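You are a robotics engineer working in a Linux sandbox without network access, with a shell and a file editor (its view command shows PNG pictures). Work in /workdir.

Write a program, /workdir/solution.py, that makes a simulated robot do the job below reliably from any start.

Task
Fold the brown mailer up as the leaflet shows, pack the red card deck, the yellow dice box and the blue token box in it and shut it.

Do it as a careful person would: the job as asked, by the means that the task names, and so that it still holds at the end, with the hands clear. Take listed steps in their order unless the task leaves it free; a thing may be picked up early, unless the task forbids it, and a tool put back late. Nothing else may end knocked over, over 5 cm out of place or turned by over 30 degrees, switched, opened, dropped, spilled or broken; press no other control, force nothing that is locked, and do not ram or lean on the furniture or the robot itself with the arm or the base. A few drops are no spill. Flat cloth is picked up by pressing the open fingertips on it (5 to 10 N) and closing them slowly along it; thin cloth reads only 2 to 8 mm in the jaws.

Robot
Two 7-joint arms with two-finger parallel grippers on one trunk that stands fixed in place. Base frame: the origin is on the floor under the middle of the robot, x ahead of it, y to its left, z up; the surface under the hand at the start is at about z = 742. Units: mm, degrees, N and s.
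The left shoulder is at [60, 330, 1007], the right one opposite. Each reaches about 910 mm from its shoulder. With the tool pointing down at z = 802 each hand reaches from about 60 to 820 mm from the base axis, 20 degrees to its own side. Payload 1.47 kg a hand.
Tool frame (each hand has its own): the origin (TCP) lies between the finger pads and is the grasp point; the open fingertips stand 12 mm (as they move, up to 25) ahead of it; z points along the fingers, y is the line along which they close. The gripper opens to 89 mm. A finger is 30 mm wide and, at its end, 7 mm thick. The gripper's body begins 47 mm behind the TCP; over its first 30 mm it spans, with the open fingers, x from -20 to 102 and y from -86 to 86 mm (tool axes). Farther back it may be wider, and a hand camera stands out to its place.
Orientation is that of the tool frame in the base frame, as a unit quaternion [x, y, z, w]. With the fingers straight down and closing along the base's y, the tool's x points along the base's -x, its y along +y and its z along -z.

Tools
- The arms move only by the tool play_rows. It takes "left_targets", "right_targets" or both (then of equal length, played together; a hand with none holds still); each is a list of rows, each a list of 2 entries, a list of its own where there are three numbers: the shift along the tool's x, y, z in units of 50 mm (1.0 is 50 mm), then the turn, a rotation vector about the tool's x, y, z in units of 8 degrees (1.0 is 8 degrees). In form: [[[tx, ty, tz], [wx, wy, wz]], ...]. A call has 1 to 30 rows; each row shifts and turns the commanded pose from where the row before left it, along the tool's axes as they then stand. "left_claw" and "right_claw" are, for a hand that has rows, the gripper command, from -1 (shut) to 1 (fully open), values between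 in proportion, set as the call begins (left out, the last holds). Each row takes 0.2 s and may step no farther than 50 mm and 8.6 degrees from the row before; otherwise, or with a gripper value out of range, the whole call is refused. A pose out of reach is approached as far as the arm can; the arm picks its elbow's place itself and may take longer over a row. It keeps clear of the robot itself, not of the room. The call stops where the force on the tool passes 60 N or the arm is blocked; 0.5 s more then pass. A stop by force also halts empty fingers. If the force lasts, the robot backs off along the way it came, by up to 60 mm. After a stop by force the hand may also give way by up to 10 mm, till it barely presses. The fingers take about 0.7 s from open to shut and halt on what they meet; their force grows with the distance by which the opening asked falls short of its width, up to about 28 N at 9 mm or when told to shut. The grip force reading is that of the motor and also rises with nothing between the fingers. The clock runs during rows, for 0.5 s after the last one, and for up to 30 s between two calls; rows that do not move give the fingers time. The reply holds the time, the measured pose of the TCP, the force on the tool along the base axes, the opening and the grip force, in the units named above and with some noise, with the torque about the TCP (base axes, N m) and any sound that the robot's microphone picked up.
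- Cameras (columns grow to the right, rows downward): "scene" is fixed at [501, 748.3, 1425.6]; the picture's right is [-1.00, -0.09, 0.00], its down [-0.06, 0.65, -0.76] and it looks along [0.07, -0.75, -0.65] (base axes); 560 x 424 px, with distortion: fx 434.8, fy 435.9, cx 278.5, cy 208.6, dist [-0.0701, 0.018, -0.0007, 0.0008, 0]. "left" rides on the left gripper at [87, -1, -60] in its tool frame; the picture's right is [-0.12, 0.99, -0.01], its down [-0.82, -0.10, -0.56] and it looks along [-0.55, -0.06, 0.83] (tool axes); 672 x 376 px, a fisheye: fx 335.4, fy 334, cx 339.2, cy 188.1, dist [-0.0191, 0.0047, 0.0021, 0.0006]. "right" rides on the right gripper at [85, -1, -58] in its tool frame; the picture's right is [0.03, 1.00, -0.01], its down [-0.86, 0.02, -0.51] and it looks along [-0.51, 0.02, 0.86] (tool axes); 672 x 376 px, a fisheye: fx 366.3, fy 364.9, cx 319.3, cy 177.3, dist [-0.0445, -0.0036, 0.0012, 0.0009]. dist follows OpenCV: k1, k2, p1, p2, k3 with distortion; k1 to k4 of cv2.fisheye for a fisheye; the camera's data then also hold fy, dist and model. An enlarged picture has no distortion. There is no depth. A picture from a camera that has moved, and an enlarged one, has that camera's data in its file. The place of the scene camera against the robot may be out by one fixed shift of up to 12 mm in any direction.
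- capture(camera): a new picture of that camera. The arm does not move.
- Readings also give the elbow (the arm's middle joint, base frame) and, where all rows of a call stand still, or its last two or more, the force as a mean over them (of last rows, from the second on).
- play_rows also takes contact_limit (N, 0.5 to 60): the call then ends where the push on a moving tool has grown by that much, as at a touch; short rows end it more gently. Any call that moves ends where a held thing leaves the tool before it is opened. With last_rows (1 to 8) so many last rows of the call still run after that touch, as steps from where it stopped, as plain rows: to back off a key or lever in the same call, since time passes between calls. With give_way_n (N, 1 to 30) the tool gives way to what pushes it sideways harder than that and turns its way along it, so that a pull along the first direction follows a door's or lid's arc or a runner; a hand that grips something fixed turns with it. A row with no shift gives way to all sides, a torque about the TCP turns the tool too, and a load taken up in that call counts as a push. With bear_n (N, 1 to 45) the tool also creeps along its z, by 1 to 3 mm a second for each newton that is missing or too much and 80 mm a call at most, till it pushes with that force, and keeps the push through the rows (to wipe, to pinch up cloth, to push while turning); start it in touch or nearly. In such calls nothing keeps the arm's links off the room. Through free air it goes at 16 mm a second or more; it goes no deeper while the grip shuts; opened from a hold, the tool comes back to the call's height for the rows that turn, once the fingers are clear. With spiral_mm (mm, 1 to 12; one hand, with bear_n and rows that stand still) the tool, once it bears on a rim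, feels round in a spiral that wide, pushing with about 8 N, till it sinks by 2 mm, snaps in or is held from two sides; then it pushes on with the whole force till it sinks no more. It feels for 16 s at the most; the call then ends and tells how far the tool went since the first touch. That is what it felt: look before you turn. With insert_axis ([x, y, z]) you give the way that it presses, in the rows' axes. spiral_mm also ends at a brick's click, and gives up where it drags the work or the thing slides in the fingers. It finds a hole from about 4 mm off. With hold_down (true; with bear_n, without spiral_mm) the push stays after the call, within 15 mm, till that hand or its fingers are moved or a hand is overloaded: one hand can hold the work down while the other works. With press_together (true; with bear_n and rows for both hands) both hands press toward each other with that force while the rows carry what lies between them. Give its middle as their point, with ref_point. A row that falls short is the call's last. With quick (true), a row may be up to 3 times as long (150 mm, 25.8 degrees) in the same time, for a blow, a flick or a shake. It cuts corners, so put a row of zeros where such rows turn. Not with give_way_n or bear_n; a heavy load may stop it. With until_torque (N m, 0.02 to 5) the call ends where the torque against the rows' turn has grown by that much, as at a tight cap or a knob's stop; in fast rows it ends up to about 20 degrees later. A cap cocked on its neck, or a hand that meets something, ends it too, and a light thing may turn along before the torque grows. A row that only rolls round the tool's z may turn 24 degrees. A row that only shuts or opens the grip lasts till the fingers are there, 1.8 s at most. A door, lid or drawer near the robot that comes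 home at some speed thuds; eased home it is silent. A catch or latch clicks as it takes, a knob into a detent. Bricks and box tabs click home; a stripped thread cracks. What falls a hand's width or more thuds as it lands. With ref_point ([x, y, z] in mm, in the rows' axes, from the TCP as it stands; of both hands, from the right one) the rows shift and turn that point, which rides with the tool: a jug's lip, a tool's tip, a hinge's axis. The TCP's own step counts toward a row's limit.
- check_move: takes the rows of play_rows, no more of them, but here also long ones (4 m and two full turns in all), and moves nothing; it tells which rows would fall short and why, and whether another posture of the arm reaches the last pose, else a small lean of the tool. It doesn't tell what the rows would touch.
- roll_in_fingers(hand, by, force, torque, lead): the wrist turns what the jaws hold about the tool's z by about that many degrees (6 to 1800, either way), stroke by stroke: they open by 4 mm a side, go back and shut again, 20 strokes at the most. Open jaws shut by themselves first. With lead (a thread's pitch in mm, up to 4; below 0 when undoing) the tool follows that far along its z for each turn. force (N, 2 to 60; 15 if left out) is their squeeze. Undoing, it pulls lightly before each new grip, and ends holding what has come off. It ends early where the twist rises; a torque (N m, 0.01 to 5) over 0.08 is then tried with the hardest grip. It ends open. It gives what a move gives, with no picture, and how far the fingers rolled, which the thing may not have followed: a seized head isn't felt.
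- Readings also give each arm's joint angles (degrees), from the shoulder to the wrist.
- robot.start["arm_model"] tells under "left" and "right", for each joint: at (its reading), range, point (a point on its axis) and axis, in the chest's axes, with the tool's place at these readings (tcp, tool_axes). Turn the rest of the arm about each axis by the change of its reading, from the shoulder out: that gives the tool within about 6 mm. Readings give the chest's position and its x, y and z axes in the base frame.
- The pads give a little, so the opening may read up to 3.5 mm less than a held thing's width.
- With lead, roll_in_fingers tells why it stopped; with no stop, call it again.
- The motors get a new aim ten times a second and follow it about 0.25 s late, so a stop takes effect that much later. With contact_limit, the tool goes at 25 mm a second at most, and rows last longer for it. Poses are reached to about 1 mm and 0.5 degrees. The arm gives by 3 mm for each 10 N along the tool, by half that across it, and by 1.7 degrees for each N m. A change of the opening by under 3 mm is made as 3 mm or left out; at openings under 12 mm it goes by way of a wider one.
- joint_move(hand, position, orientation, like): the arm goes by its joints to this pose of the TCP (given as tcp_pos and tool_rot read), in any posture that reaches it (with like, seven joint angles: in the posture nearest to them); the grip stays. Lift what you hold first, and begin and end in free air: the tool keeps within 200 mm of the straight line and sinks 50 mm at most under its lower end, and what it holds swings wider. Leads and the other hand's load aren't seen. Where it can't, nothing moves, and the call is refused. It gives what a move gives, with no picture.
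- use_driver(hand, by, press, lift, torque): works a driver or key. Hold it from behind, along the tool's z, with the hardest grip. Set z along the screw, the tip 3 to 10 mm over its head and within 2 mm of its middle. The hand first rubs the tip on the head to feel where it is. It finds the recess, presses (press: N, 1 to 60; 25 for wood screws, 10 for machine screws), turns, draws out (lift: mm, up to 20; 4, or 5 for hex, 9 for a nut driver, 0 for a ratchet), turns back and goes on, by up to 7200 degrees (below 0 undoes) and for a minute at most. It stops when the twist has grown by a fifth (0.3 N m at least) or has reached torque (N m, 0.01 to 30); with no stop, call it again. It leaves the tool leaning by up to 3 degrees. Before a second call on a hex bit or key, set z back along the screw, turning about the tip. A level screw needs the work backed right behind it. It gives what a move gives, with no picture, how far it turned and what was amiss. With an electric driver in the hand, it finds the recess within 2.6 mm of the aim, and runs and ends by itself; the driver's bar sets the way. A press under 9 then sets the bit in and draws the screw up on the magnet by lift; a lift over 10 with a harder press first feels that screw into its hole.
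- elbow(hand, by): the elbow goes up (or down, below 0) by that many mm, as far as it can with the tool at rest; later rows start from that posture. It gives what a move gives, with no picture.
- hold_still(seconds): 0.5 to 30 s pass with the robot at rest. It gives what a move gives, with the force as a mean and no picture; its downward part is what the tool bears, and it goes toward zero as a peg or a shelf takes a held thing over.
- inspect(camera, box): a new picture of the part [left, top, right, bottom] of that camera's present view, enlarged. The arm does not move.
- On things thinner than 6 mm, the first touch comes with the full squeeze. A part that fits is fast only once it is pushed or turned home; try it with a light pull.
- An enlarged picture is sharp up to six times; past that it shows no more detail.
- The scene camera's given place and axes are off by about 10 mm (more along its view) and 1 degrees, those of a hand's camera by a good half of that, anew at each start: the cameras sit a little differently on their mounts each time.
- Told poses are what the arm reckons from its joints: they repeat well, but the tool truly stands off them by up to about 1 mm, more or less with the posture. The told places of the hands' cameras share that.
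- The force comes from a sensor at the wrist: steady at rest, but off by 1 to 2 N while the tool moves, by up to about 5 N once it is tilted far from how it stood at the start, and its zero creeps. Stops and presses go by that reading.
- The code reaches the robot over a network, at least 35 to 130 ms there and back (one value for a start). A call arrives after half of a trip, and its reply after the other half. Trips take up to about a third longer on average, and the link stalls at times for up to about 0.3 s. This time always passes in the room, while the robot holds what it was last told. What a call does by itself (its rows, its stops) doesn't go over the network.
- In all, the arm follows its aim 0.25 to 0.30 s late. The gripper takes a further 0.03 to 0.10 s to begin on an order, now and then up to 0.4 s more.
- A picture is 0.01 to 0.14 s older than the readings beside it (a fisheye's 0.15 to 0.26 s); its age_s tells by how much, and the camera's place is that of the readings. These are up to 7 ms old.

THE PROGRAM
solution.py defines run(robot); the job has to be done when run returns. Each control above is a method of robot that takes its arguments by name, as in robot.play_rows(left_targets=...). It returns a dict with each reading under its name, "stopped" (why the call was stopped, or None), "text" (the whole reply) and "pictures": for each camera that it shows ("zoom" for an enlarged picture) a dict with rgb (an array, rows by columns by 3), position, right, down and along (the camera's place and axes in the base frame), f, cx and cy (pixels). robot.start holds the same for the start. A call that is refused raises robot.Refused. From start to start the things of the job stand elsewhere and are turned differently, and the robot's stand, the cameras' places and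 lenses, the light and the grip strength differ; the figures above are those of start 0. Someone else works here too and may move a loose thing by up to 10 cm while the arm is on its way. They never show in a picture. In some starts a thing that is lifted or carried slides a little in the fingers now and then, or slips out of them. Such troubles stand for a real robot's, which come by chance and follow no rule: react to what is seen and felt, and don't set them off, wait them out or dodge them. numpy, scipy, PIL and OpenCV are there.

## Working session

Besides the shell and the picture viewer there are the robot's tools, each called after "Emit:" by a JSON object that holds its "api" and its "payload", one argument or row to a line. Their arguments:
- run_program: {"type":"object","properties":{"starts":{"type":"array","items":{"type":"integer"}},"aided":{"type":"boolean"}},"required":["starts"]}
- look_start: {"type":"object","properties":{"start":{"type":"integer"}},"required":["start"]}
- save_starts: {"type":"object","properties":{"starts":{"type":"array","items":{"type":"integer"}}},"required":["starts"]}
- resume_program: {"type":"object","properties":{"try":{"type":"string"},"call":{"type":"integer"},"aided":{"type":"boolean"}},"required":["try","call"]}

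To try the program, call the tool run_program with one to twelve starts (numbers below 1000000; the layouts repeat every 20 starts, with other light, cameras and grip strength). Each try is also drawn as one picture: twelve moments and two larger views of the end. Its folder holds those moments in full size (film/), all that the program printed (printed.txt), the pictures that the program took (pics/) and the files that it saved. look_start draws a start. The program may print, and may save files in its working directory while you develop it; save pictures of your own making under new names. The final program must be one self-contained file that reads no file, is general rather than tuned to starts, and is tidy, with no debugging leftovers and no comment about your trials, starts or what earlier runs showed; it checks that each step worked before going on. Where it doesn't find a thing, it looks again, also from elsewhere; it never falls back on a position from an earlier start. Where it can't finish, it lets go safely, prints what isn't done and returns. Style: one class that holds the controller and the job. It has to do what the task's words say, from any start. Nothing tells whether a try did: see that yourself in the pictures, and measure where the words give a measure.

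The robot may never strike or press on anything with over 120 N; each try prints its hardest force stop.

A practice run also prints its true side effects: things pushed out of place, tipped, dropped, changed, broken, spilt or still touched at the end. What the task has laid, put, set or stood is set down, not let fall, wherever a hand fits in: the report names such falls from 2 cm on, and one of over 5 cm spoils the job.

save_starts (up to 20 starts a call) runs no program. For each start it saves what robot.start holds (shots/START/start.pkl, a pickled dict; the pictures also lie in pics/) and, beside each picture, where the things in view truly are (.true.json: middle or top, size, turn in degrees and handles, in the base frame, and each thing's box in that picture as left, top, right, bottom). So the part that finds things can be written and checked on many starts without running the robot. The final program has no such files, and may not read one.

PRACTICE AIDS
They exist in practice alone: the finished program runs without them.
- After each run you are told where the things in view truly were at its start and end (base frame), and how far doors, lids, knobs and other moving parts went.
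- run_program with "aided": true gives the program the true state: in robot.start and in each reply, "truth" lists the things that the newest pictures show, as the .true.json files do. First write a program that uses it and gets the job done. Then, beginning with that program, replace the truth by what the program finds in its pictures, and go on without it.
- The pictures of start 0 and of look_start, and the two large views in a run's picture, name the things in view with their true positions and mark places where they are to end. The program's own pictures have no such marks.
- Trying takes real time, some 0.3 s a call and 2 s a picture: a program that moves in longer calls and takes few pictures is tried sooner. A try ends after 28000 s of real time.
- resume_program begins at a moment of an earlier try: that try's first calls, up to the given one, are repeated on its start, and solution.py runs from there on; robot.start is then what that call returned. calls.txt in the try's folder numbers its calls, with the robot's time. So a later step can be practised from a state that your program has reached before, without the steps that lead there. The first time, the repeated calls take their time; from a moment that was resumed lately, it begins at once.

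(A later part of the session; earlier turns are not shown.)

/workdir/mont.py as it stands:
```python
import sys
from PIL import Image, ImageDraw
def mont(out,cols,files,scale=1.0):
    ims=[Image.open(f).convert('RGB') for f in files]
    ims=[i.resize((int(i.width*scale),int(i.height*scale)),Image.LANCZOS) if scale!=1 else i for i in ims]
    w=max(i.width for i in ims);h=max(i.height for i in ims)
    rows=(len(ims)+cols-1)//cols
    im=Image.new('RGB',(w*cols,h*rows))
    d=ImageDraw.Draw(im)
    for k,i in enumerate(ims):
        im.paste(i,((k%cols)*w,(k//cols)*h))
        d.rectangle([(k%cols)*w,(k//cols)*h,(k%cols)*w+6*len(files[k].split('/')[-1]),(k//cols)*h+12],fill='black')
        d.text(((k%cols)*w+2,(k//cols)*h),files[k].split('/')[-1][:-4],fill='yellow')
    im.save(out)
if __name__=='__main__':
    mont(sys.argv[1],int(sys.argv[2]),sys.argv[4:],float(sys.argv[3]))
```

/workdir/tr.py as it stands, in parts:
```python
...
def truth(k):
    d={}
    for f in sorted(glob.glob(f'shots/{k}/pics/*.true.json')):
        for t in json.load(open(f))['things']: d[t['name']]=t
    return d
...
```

```bash
cd /workdir && ls && cat lib.py
```

```text
cam.py
e1.py
e2.py
geo.py
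kin.py
lib.py
mont.py
pics
runs
shots
solution.py
start0
tr.py
v
import numpy as np
from scipy.spatial.transform import Rotation as Rot
HANDS=('left','right')
def unit(v):
    v=np.asarray(v,float); return v/np.linalg.norm(v)
def aim(z,x):
    z=unit(z); x=np.asarray(x,float); x=unit(x-z*(x@z)); return np.column_stack([x,np.cross(z,x),z])
def turn(axis,deg): return Rot.from_rotvec(unit(axis)*np.radians(deg)).as_matrix()
X,Y,Z=np.eye(3)
def V(*a): return np.array(a,float)
def sind(a): return np.sin(np.radians(a))
def cosd(a): return np.cos(np.radians(a))
np.set_printoptions(precision=1,suppress=True,linewidth=200)
class Base:
    def __init__(s,robot):
        s.robot=robot; s.r=robot.start; s.truth={}; s.cmd={}
        s.O=np.zeros(3); s.F=np.eye(3)
        if 'left_tcp_pos' not in s.r: s.r=robot.hold_still(seconds=0.5)
        s.note(s.r); s.sync()
    def note(s,r):
        if 'left_tcp_pos' in r: s.r=r
        s.fresh={t['name'].replace('brown mailer ',''):t for t in r.get('truth',[])}
        s.truth.update(s.fresh); return r
    def sync(s,hands=HANDS):
        for h in hands: s.cmd[h]=s.meas_w(h)
    def meas_w(s,h): return np.array(s.r[h+'_tcp_pos']),Rot.from_quat(s.r[h+'_tool_rot']).as_matrix()
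    def loc(s,pose): return s.F.T@(pose[0]-s.O),s.F.T@pose[1]
    def at(s,h,tip=(0,0,0)):
        p,R=s.loc(s.meas_w(h)); return p+R@V(*tip)
    def pose(s,h,tip=(0,0,0)):
        p,R=s.loc(s.cmd[h]); return p+R@V(*tip),R
    def force(s,h): return s.F.T@np.array(s.r.get(h+'_mean force',s.r[h+'_contact_force']))
    def frame_truth(s):
        m=s.truth['brown mailer']; s.F=turn(Z,m['yaw']+90); s.O=V(*m['centre'][:2],m['foot_top_z'][0]); s.L,s.W=m['size'][:2]
    def ang(s):
        sh=lambda n:''.join(w[0] for w in n.split()).upper()
        m=s.fresh.get('brown mailer')
        return ' '.join(f"{sh(n)}={t['now']:.0f}" for n,t in sorted(s.fresh.items()) if 'now' in t and abs(t['now'])>0.5)+(f" M={s.F.T@(V(*m['centre'])-s.O)} {m['yaw']} t{m['tilt']}" if m else '')
    def go(s,left=None,right=None,tip=(0,0,0),step=40,dstep=8,still=0,**kw):
        paths={h:([p] if isinstance(p,tuple) else list(p)) for h,p in zip(HANDS,(left,right)) if p is not None}
        tips=tip if isinstance(tip,dict) else {h:tip for h in HANDS}
        n=max(map(len,paths.values())); dense={h:[] for h in paths}; cur={h:s.pose(h,tips[h]) for h in paths}
        for i in range(n):
            nxt={h:paths[h][min(i,len(paths[h])-1)] for h in paths}
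            w={h:Rot.from_matrix(cur[h][1].T@nxt[h][1]).as_rotvec() for h in paths}
            k=int(np.ceil(max(1,*[max(np.linalg.norm(nxt[h][0]-cur[h][0])/step,np.degrees(np.linalg.norm(w[h]))/dstep) for h in paths])-1e-6))
            for h in paths:
                for j in range(1,k+1):
                    R=cur[h][1]@Rot.from_rotvec(w[h]*j/k).as_matrix(); p=cur[h][0]+(nxt[h][0]-cur[h][0])*j/k-R@V(*tips[h])
                    dense[h].append((s.O+s.F@p,s.F@R))
            cur=nxt
        for h in paths: dense[h]+=[dense[h][-1]]*still
        N=len(next(iter(dense.values())))
        for a in range(0,N,30):
            args=dict(kw)
            for h in paths:
                rows=[]; p,R=s.cmd[h]
                for q,Q in dense[h][a:a+30]:
                    rows.append([(R.T@(q-p)/50).tolist(),(Rot.from_matrix(R.T@Q).as_rotvec(degrees=True)/8).tolist()]); p,R=q,Q
                args[h+'_targets']=rows; s.cmd[h]=(p,R)
            s.note(s.robot.play_rows(**args))
            extra=[l for l in s.r['text'].split('\n') if not l.startswith(('left_','right_','time','chest','left joints','right joints','stopped','stops so'))]
            if extra: print('  text:',extra)
            if 'out of reach' in s.r['text']: s.sync(paths); break
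            if s.r['stopped']:
                s.sync(paths); break
        return s.r
    def claw(s,h,mm):
        return s.go(**{h:s.pose(h),h+'_claw':mm/44.5-1})
    def zoom(s,p,half=60,cam='scene'):
        c=s.scene; d=s.O+s.F@V(*p)-c['position']; u=c['cx']+c['f']*(d@c['right'])/(d@c['along']); v=c['cy']+c['f']*(d@c['down'])/(d@c['along'])
        return s.note(s.robot.inspect(camera=cam,box=[int(max(0,u-half)),int(max(0,v-half*.75)),int(min(560,u+half)),int(min(424,v+half*.75))]))
    def rep(s,tag,tip=(0,0,25),hands=HANDS):
        print(tag,*[f"{h[0]}:{s.at(h,tip)} e{s.at(h,tip)-s.pose(h,tip)[0]} f{s.force(h)}" for h in hands],s.ang(),*[l for l in s.r['text'].split('\n') if 'sound' in l or 'heard' in l])
```

```bash
cd /workdir && cat e1.py && cat kin.py && cat cam.py && cat tr.py && cat geo.py && ls runs
```

```text
def run(robot):
    s=Base(robot); s.scene=robot.start['pictures']['scene']; s.frame_truth(); T=(-15,0,25); T2=(-15,0,10)
    H=72; w=54; LH=['right']; E=aim(V(sind(40),0,-cosd(40)),-X); y=-40
    s.go(right=(V(-w-H-10,y,25),E),left=[(V(0,200,150),aim(-Z,-Y)),(V(0,150,150),aim(-Z,X)),(V(15,-10,12),aim(V(0,-sind(35),-cosd(35)),X))],right_claw=-1,left_claw=-1,tip={'right':T,'left':(0,7,25)})
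    R=s.pose('left')[1]
    s.go(left=(V(15,-10,5),R),tip=(0,7,25))
    s.go(left=s.pose('left'),still=6,bear_n=20,hold_down=True,insert_axis=(R.T@-Z).tolist()); s.sync(['left']); s.rep('press',(0,7,25))
    arc=lambda a,r:(V(-w-r*cosd(a)-1.5*sind(a),y,1.5+r*sind(a)-1.5*cosd(a)),E)
    def mf(tag): print(tag,s.force('right')-V(.3,.9,.75),s.force('left'),s.ang())
    s.go(right=[(V(-w-H-18,y,-8),E),(V(-w-H,y,-8),E)],tip=T2,step=10,still=3); mf('free')
    for a in (6,10,15,20,30,40,50):
        s.go(right=arc(a,H),tip=T2,step=8,still=3); mf(f'a{a}')
    if s.fresh['front wall']['now']<20: return
    s.go(right=[arc(a,H) for a in (40,30,20,10,0)],tip=T2,still=3); mf('rel')
    s.go(right=[arc(a,H) for a in (10,20,30,40,50)],tip=T2,still=3); mf('a50')
    s.go(right=[arc(a,H-15) for a in (60,70,80,90)],tip=T,still=3); mf('a90')
    s.go(right=[arc(a,H-15) for a in (80,70,60,50,40,30)],tip=T,still=3); mf('rel')
    s.go(right=[arc(a,H-15) for a in (40,50,60,70,80,90)],tip=T,still=3); mf('a90')
    s.note(robot.hold_still(seconds=8)); mf('8s')
    for a in (85,80,70,60,50,40): s.go(right=arc(a,H-15),tip=T,still=3); mf(f'b{a}')
    for a in (110,128,134):
        s.go(right=[arc(b,H-15) for b in list(range(50,a,10))+[a]],tip=T,still=3); mf(f'a{a}')
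        if a==134: s.note(robot.hold_still(seconds=8))
        s.go(right=[arc(b,H-15) for b in range(a-10,39,-10)],tip=T,still=3); mf('rel')
import numpy as np, pickle
from scipy.spatial.transform import Rotation as Rot
class Arm:
    def __init__(s,m,chest=(0,0,1007.)):
        s.q0=np.array(m['at']); s.lim=np.array(m['range']); s.P=np.array(m['point'])+chest
        s.A=np.array(m['axis']); s.A/=np.linalg.norm(s.A,axis=1)[:,None]
        s.tcp=np.array(m['tcp'])+chest; s.R=Rot.from_matrix(np.array(m['tool_axes']).T).as_matrix()
    def fk(s,q):
        Rs=Rot.from_rotvec(s.A*np.radians(q-s.q0)[:,None]).as_matrix(); R=np.eye(3); t=np.zeros(3); P=[];A=[]
        for i in range(7):
            P.append(R@s.P[i]+t); A.append(R@s.A[i]); R=R@Rs[i]; t=P[-1]-R@s.P[i]
        return R@s.tcp+t,R@s.R,np.array(P),np.array(A)
    def ik(s,q,p,R,n=20):
        q=np.array(q,float)
        for _ in range(n):
            a,B,P,A=s.fk(q); e=np.r_[(p-a)/300,Rot.from_matrix(R@B.T).as_rotvec()]
            if np.abs(e).max()<1e-3: break
            J=np.vstack([np.cross(A,a-P).T/300,A.T]); d=J.T@np.linalg.solve(J@J.T+1e-3*np.eye(6),e)
            q=np.clip(q+np.degrees(d)*min(1,.4/np.abs(d).max()),s.lim[:,0],s.lim[:,1])
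        return q,np.abs(e).max()
if __name__=='__main__':
    np.set_printoptions(precision=1,suppress=True)
    st=pickle.load(open('shots/1/start.pkl','rb'))
    for h,seq in (('left',[[27.1,-1.0,-10.9,113.0,-0.2,68.1,-165.8],[25.9,2.7,-10.1,121.3,0.6,56.1,-76.8],[22.8,17.7,-1.7,126,0.8,36.1,-161.7]]),('right',[[175.6,-57.3,-104.4,29.3,-47.7,130,-144.7],[127.1,-61.9,-96,126.7,-78.1,66.5,-106.2]])):
        a=Arm(st['arm_model'][h]); q=a.q0; print(h,q)
        for t in seq:
            p0,R0,_,_=a.fk(q); p1,R1,P,_=a.fk(np.array(t)); w=Rot.from_matrix(R0.T@R1).as_rotvec()
            for f in np.linspace(0,1,20): q,e=a.ik(q,p0+(p1-p0)*f,R0@Rot.from_rotvec(w*f).as_matrix())
            print(q,t,P[3]); q=np.array(t)
        print(a.fk(np.array([20,20,0,90,0,70,0.]))[:3])
import numpy as np, cv2
def project(c,P):
    d=np.asarray(P,float)-c['position']; z=d@c['along']; zz=np.maximum(z,1e-6); x=d@c['right']/zz; y=d@c['down']/zz
    r=np.hypot(x,y); k=c.get('dist')
    if c.get('model')=='fisheye':
        t=np.arctan(r); g=t*(1+k[0]*t**2+k[1]*t**4+k[2]*t**6+k[3]*t**8)/np.maximum(r,1e-9); x,y=x*g,y*g
    elif k is not None:
        q=np.minimum(r*r,2); g=1+k[0]*q+k[1]*q*q+k[4]*q**3
        x,y=x*g+2*k[2]*x*y+k[3]*(q+2*x*x),y*g+k[2]*(q+2*y*y)+2*k[3]*x*y
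    uv=np.stack([c['cx']+c['f']*x,c['cy']+c.get('fy',c['f'])*y],-1); uv[z<=1]=-1e4
    return uv
def rect(c,z,xr,yr,res):
    xs=np.arange(xr[1],xr[0],-res); ys=np.arange(yr[1],yr[0],-res)
    P=np.stack([*np.meshgrid(xs,ys,indexing='ij'),np.full((len(xs),len(ys)),z)],-1)
    return cv2.remap(c['rgb'],project(c,P).astype(np.float32),None,cv2.INTER_LINEAR)
def load(f):
    import json
    from PIL import Image
    c={k:(np.array(v) if isinstance(v,list) else v) for k,v in json.load(open(f[:-4]+'.json')).items()}; c['rgb']=np.array(Image.open(f).convert('RGB')); return c
import json,glob
def truth(k):
    d={}
    for f in sorted(glob.glob(f'shots/{k}/pics/*.true.json')):
        for t in json.load(open(f))['things']: d[t['name']]=t
    return d
if __name__=='__main__':
    names=set()
    for k in range(20):
        d=truth(k); names|=set(d)
        print(k,*[(n.split()[0],d[n]['centre'],d[n]['size'],d[n]['yaw']) for n in ['brown mailer','red card deck','yellow dice box','blue token box'] if n in d], d.get('brown mailer inside',{}).get('size'))
    print(names)
    for n,t in truth(4).items(): print(t)
from tr import truth
import numpy as np
for k in range(20):
    d=truth(k); m=d['brown mailer']; a=np.radians(m['yaw']+90)
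    c=np.array(m['centre'][:2]); ev=np.array([np.cos(a),np.sin(a)]); eu=np.array([-np.sin(a),np.cos(a)])
    L,W=m['size'][:2]
    def f(n,key):
        o=[]
        for s in ['left ','right ','']:
            t=d.get('brown mailer '+s+n)
            if t:
                p=np.array(t[key]).reshape(-1)[:2]-c; o.append([abs(p@eu)-L/2,abs(p@ev)-W/2])
        return np.mean(o,0).round(1) if o else np.array([np.nan]*2)
    print(k,L,W,'top',f('wall top','pivot')[0],'in',f('inner wall','pivot')[0],f('inner wall','centre')[0],f('inner wall','handles')[0],'fw',f('front wall','centre')[1],'fe',f('front ear','pivot'),f('front ear','centre'),f('front ear','handles'),'lid',f('lid','pivot')[1],f('lid','centre')[1],'wing',f('lid wing','pivot'),f('lid wing','handles'))
002_start8
003_start1
004_start1
005_start1
006_start1
007_start1
008_start1
009_start1
010_start1
011_start1
012_start1
013_start1
014_start13
```

View /workdir/start0/pics/000_scene.png

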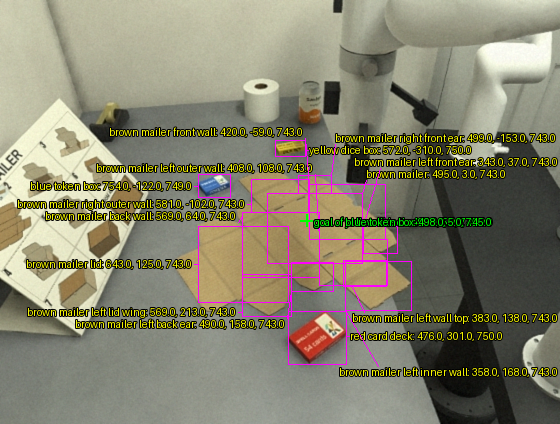

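```bash
cd /workdir && python3 -c "
from tr import truth
for n,t in truth(13).items(): print(t)
" && ls v pics runs/013_start1 runs/013_start1/pics runs/014_start13/pics
```

```text
{'name': 'brown mailer', 'centre': [457.0, 5.0, 735.0], 'size': [216.0, 115.0, 3.0], 'yaw': -78.0, 'tilt': 0, 'foot_top_z': [734.0, 737.0], 'box': [257, 234, 356, 306]}
{'name': 'red card deck', 'centre': [532.0, -316.0, 742.0], 'size': [93.0, 60.0, 17.0], 'yaw': 134.0, 'tilt': 0, 'foot_top_z': [734.0, 750.0], 'box': [412, 204, 450, 241]}
{'name': 'brown mailer inside', 'top': [461.0, 6.0, 737.0], 'size': [172.0, 88.0], 'yaw': -78.0}
{'name': 'yellow dice box', 'centre': [571.0, 452.0, 742.0], 'size': [88.0, 38.0, 16.0], 'yaw': 62.0, 'tilt': 0, 'foot_top_z': [734.0, 749.0], 'box': [100, 226, 122, 247]}
{'name': 'blue token box', 'centre': [725.0, -213.0, 742.0], 'size': [69.0, 48.0, 17.0], 'yaw': 17.0, 'tilt': 0, 'foot_top_z': [734.0, 751.0], 'box': [367, 140, 396, 172]}
{'name': 'brown mailer left inner wall', 'centre': [412.0, 214.0, 735.0], 'handles': [[407.0, 239.0, 735.0]], 'moves': 'turns', 'axis': [0.98, 0.21, 0.0], 'pivot': [419.0, 182.0, 735.0], 'now': 0.0, 'shut_open': [90.0, 0.0], 'box': [202, 270, 241, 322]}
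{'name': 'brown mailer left wall top', 'centre': [420.0, 179.0, 735.0], 'moves': 'turns', 'axis': [0.98, 0.21, 0.0], 'pivot': [421.0, 176.0, 735.0], 'now': 0.0, 'shut_open': [90.0, 0.0], 'box': [228, 270, 243, 314]}
{'name': 'brown mailer left outer wall', 'centre': [427.0, 143.0, 735.0], 'moves': 'turns', 'axis': [0.98, 0.21, 0.0], 'pivot': [435.0, 110.0, 735.0], 'now': -0.0, 'shut_open': [90.0, 0.0], 'box': [230, 260, 270, 315]}
{'name': 'brown mailer left back ear', 'centre': [517.0, 151.0, 735.0], 'handles': [[510.0, 169.0, 735.0]], 'moves': 'turns', 'axis': [0.98, 0.21, 0.0], 'pivot': [525.0, 126.0, 735.0], 'now': 0.0, 'shut_open': [90.0, 0.0], 'box': [232, 235, 257, 264]}
{'name': 'brown mailer left front ear', 'centre': [342.0, 113.0, 735.0], 'handles': [[341.0, 133.0, 735.0]], 'moves': 'turns', 'axis': [0.98, 0.21, 0.0], 'pivot': [346.0, 88.0, 735.0], 'now': -0.0, 'shut_open': [90.0, 0.0], 'box': [251, 307, 280, 335]}
{'name': 'brown mailer right front ear', 'centre': [397.0, -141.0, 735.0], 'handles': [[404.0, -160.0, 735.0]], 'moves': 'turns', 'axis': [-0.98, -0.21, 0.0], 'pivot': [390.0, -117.0, 735.0], 'now': -0.0, 'shut_open': [90.0, 0.0], 'box': [356, 274, 383, 305]}
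{'name': 'brown mailer right inner wall', 'centre': [502.0, -205.0, 735.0], 'handles': [[507.0, -230.0, 735.0]], 'moves': 'turns', 'axis': [-0.98, -0.21, 0.0], 'pivot': [495.0, -173.0, 735.0], 'now': 0.0, 'shut_open': [90.0, 0.0], 'box': [370, 219, 408, 269]}
{'name': 'brown mailer right wall top', 'centre': [494.0, -170.0, 735.0], 'moves': 'turns', 'axis': [-0.98, -0.21, 0.0], 'pivot': [494.0, -166.0, 735.0], 'now': 0.0, 'shut_open': [90.0, 0.0], 'box': [367, 226, 385, 269]}
{'name': 'brown mailer left lid wing', 'centre': [608.0, 161.0, 735.0], 'handles': [[613.0, 188.0, 735.0]], 'moves': 'turns', 'axis': [0.98, 0.21, 0.0], 'pivot': [611.0, 137.0, 735.0], 'now': 0.0, 'shut_open': [90.0, 0.0], 'box': [222, 194, 253, 233]}
{'name': 'brown mailer right outer wall', 'centre': [487.0, -134.0, 735.0], 'moves': 'turns', 'axis': [-0.98, -0.21, 0.0], 'pivot': [480.0, -101.0, 735.0], 'now': -0.0, 'shut_open': [90.0, 0.0], 'box': [342, 225, 383, 278]}
{'name': 'brown mailer back wall', 'centre': [546.0, 24.0, 735.0], 'moves': 'turns', 'axis': [0.21, -0.98, 0.0], 'pivot': [513.0, 17.0, 735.0], 'now': -0.0, 'shut_open': [90.0, 0.0], 'box': [250, 209, 340, 260]}
pics:

runs/013_start1:
calls.txt
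film
film.png
pics
printed.txt
solution.py

runs/013_start1/pics:
000_left.json
000_left.png
000_right.json
000_right.png
000_scene.json
000_scene.png

runs/014_start13/pics:
000_left.json
000_left.png
000_right.json
000_right.png
000_scene.json
000_scene.png

v:
a.png
b.png
sc0.png
sc1.png
sc2.png
sc3.png
```

```bash
cd /workdir && ls runs/002_start8/pics runs/003_start1/pics runs/004_start1/pics; python3 -c "
from PIL import Image
import glob
for f in glob.glob('v/*.png'): print(f, Image.open(f).size)"
```

```text
runs/002_start8/pics:
000_left.json
000_left.png
000_right.json
000_right.png
000_scene.json
000_scene.png
001_zoom.json
001_zoom.png
002_zoom.json
002_zoom.png
003_zoom.json
003_zoom.png
004_zoom.json
004_zoom.png
005_zoom.json
005_zoom.png
006_zoom.json
006_zoom.png
007_zoom.json
007_zoom.png
008_zoom.json
008_zoom.png
009_zoom.json
009_zoom.png
010_zoom.json
010_zoom.png
011_zoom.json
011_zoom.png
012_zoom.json
012_zoom.png
014_zoom.json
014_zoom.png
015_left.json
015_left.png
016_zoom.json
016_zoom.png

runs/003_start1/pics:
000_left.json
000_left.png
000_right.json
000_right.png
000_scene.json
000_scene.png
002_right.json
002_right.png
003_zoom.json
003_zoom.png
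004_zoom.json
004_zoom.png
005_zoom.json
005_zoom.png
008_zoom.json
008_zoom.png
010_zoom.json
010_zoom.png
025_zoom.json
025_zoom.png

runs/004_start1/pics:
000_left.json
000_left.png
000_right.json
000_right.png
000_scene.json
000_scene.png
v/sc0.png (1680, 848)
v/sc1.png (1680, 848)
v/a.png (1768, 1325)
v/sc3.png (1680, 848)
v/sc2.png (1680, 848)
v/b.png (1120, 840)
```

View /workdir/v/a.png

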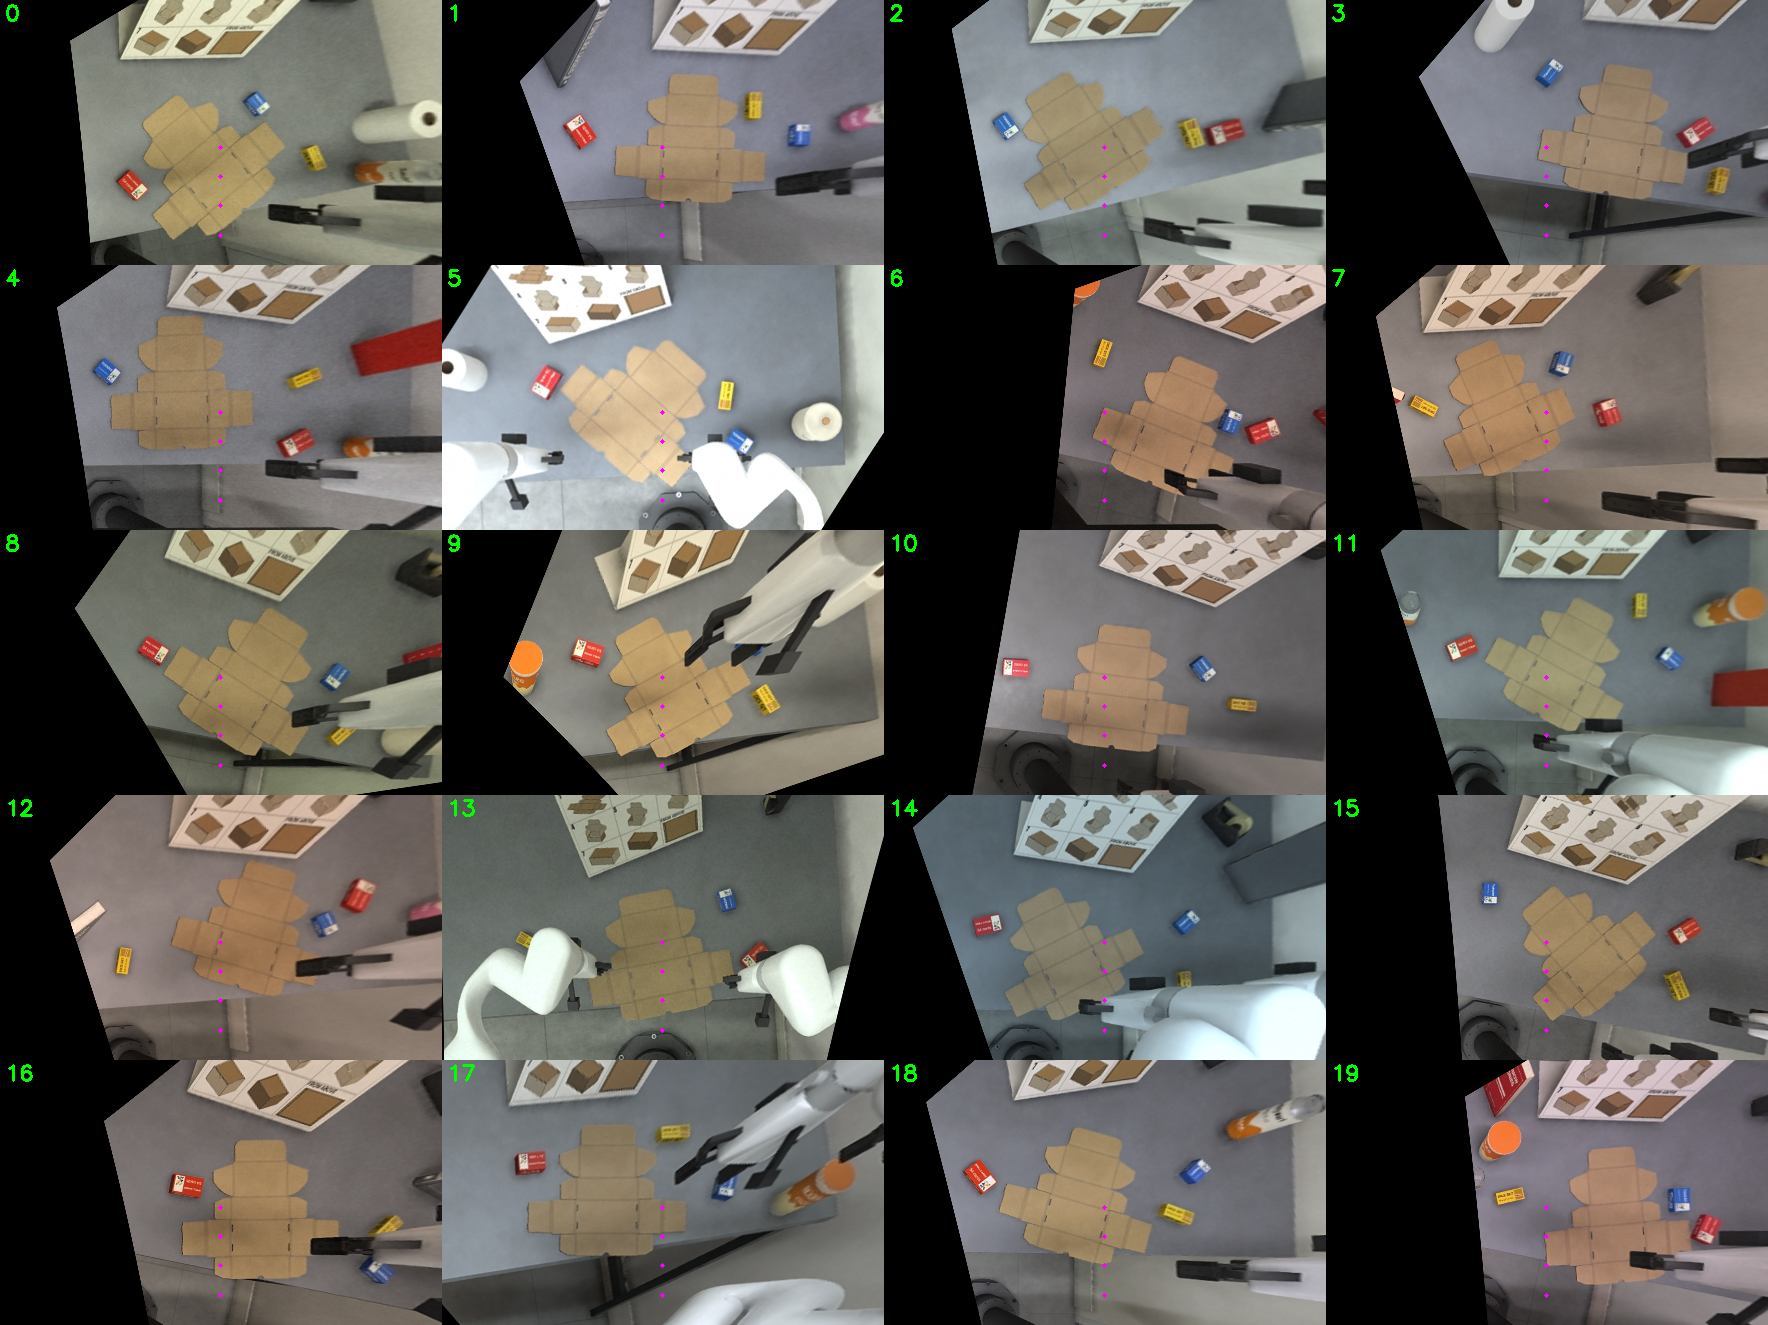

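```bash
cd /workdir && python3 mont.py v/c.png 3 0.9 runs/003_start1/pics/003_zoom.png runs/003_start1/pics/004_zoom.png runs/003_start1/pics/005_zoom.png runs/002_start8/pics/016_zoom.png runs/002_start8/pics/001_zoom.png runs/002_start8/pics/007_zoom.png
```

```text
(no output)
```

View /workdir/v/c.png

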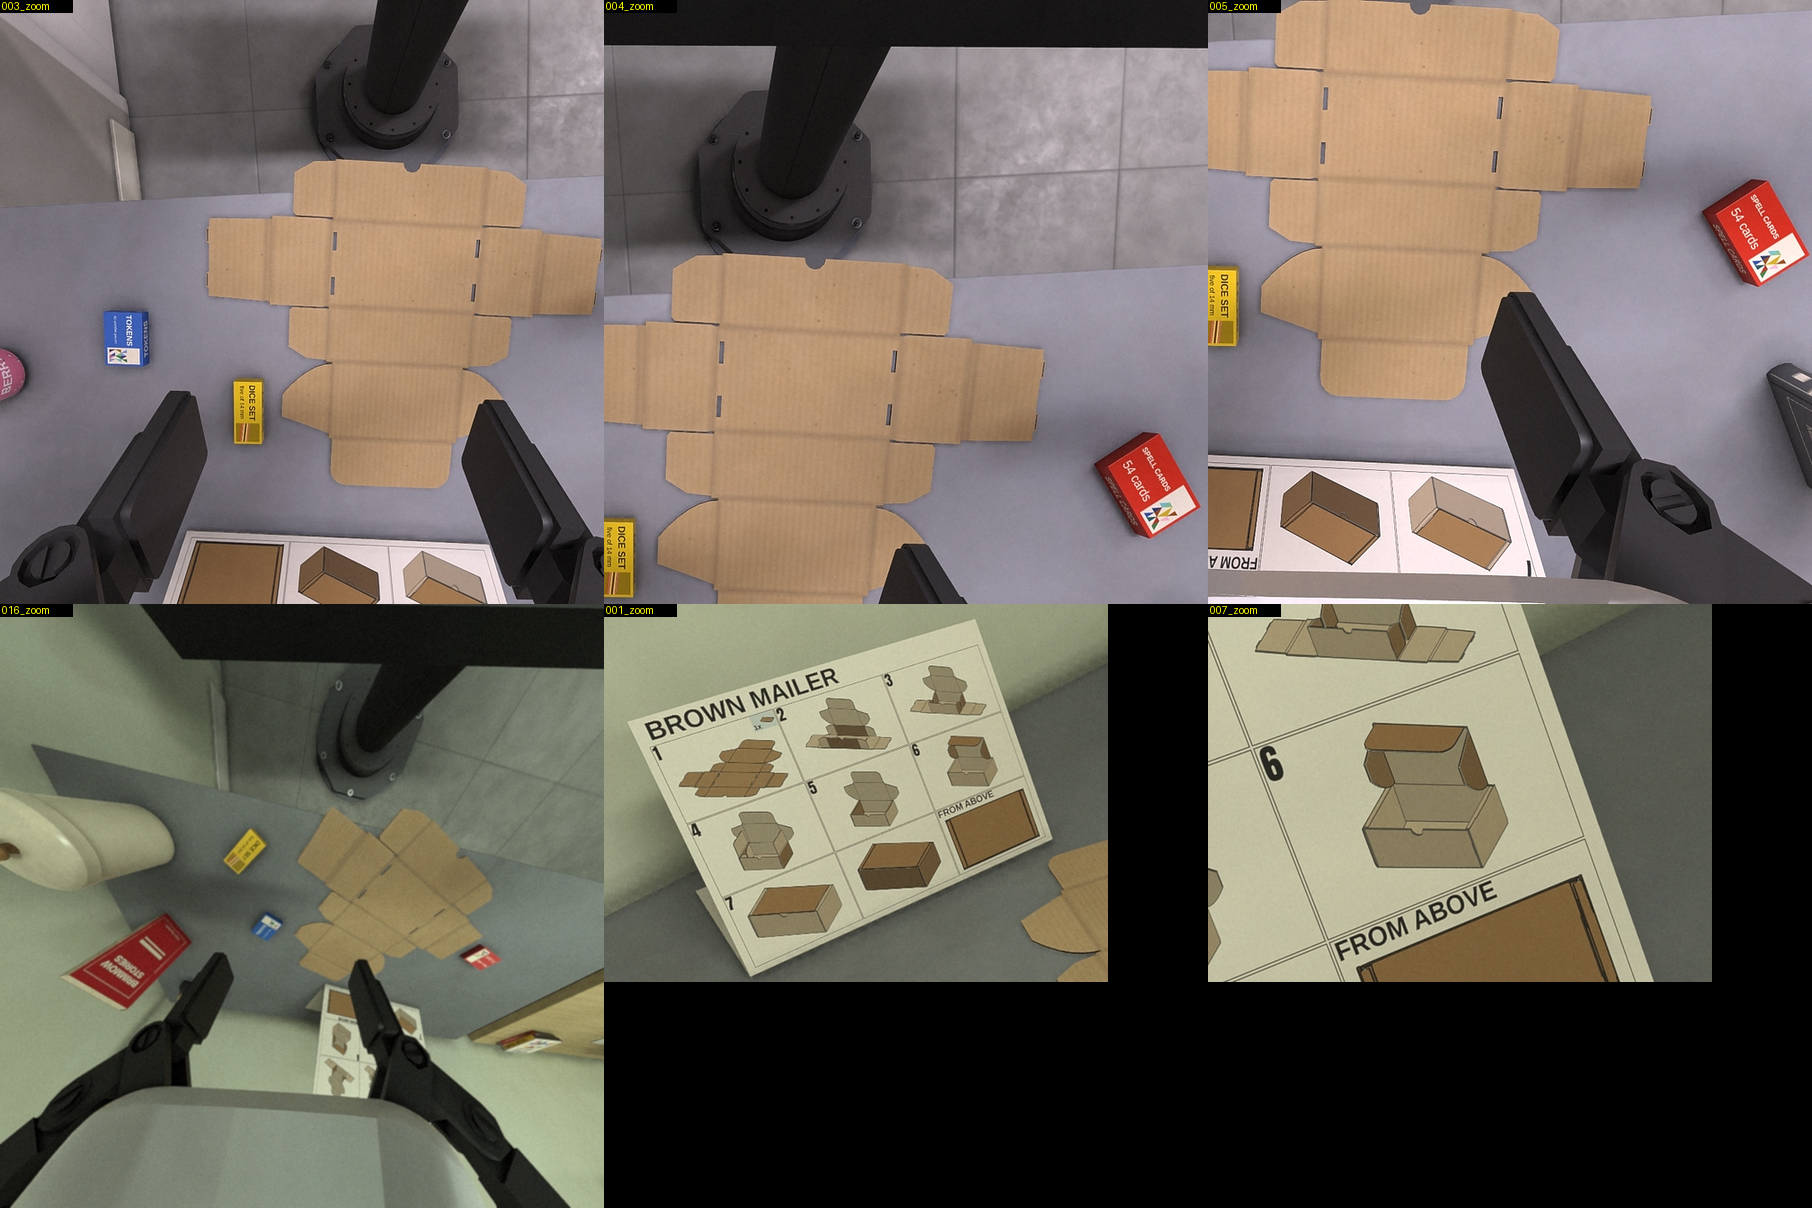

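```bash
cd /workdir && cut -c1-150 runs/013_start1/calls.txt; cat runs/013_start1/printed.txt | cut -c1-200; python3 -c "
from tr import truth
print(truth(1)['brown mailer'])"
```

```text
1 6.7 s play_rows
2 7.5 s play_rows
3 9.4 s play_rows
4 12.0 s play_rows
5 13.6 s play_rows
6 15.0 s play_rows
7 16.4 s play_rows
8 17.8 s play_rows
9 19.4 s play_rows
10 20.9 s play_rows
11 22.5 s play_rows
12 24.7 s play_rows
13 26.9 s play_rows
14 28.9 s play_rows
15 31.3 s play_rows
16 33.7 s play_rows
17 42.2 s hold_still
18 43.6 s play_rows
19 45.0 s play_rows
20 46.4 s play_rows
21 47.8 s play_rows
22 49.2 s play_rows
23 50.6 s play_rows
24 53.1 s play_rows
25 55.7 s play_rows
26 58.7 s play_rows
27 61.5 s play_rows
28 64.7 s play_rows
29 73.2 s hold_still
30 76.2 s play_rows
press l:[ 16.7 -10.8   7.8] e[0. 0. 0.] f[-6.5  5.3 17.8] r:[-148.   -33.5   15.4] e[-0.5 -0.5  0. ] f[0.4 0.9 0.7]  M=[ 1.1 -0.9  2. ] -93.0 t0
free [ 0.2 -0.1  0.1] [-6.3  5.6 19. ]  M=[ 1.1 -0.9  2. ] -93.0 t0
a6 [-1.3  0.1 -0.8] [-5.6  4.7 19.1] FW=4 M=[ 2.1 -1.9  2. ] -93.0 t0
a10 [-1.9 -1.2 -1.5] [-5.7  4.6 19.7] FW=8 M=[ 2.1 -1.9  2. ] -93.0 t0
a15 [-2.2 -1.6 -2.2] [-5.4  4.5 19.6] FW=12 M=[ 2.1 -1.9  2. ] -93.0 t0
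a20 [-2.5 -0.9 -2.6] [-4.6  4.  19.2] FW=17 M=[ 2.1 -1.9  2. ] -93.0 t0
a30 [-2.8 -0.4 -2.6] [-3.6  3.4 18.7] FW=27 M=[ 3.1 -1.8  2. ] -93.0 t0
a40 [-3.3 -1.3 -1.8] [-4.7  4.5 20.5] FW=37 M=[ 3.1 -1.8  2. ] -93.0 t0
a50 [-3.2 -0.2 -1.1] [-4.5  4.4 20.4] FW=47 M=[ 3.1 -1.8  2. ] -93.0 t0
rel [-0.1  0.1  0. ] [-4.5  4.4 20.5] FW=21 M=[ 3.1 -1.8  2. ] -93.0 t0
a50 [-3.1 -0.6 -1. ] [-4.4  4.3 20.4] FW=46 M=[ 3.1 -1.8  2. ] -93.0 t0
a90 [-3.1  0.3 -0.1] [-3.9  4.  20.1] FW=84 M=[ 4.1 -1.8  2. ] -93.0 t0
rel [0.1 0.  0. ] [-3.9  4.  20.1] FW=41 M=[ 4.1 -1.8  2. ] -93.0 t0
a90 [-2.6  0.4 -0.3] [-3.6  3.8 19.9] FW=84 M=[ 4.1 -1.8  2. ] -93.0 t0
8s [-2.3  0.8 -0.3] [-3.5  3.6 19.8] FW=84 M=[ 4.1 -1.8  2. ] -93.0 t0
b85 [-1.9  0.2 -0.7] [-3.4  3.5 19.8] FW=79 M=[ 4.1 -1.8  2. ] -93.0 t0
b80 [-1.7 -0.3  0.1] [-3.3  3.5 19.8] FW=75 M=[ 4.1 -1.8  2. ] -93.0 t0
b70 [-0.9  0.3 -0.4] [-3.4  3.5 19.8] FW=65 M=[ 4.1 -1.8  2. ] -93.0 t0
b60 [-0.4  0.1 -0.2] [-3.4  3.4 19.8] FW=56 M=[ 4.1 -1.8  2. ] -93.0 t0
b50 [-0.2 -0.  -0.1] [-3.4  3.4 19.8] FW=48 M=[ 4.1 -1.8  2. ] -93.0 t0
b40 [-0.  -0.2  0. ] [-3.3  3.4 19.8] FW=48 M=[ 4.1 -1.8  2. ] -93.0 t0
a110 [-2.6 -0.1  1.9] [-3.2  3.2 19.6] FW=104 M=[ 4.1 -1.8  2. ] -93.0 t0
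rel [-0.   0.   0.1] [-3.3  3.2 19.7] FW=53 M=[ 4.1 -1.8  2. ] -93.0 t0
a128 [-1.9  1.   1.8] [-3.1  3.1 19.6] FW=122 M=[ 4.1 -1.8  2. ] -93.0 t0
rel [-0.1 -0.1  0.2] [-3.2  3.2 19.7] FW=62 M=[ 4.1 -1.8  2. ] -93.0 t0
a134 [-1.4  0.1  2.7] [-3.1  3.1 19.6] FW=129 M=[ 4.1 -1.8  2. ] -93.0 t0
rel [-0.1  0.  -0.1] [-3.   2.9 19.7] FW=76 M=[ 4.2 -2.8  2. ] -93.0 t0
{'name': 'brown mailer', 'centre': [529.0, -87.0, 732.0], 'size': [194.0, 108.0, 3.0], 'yaw': -93.0, 'tilt': 0, 'foot_top_z': [730.0, 733.0], 'box': [249, 203, 320, 267]}
```

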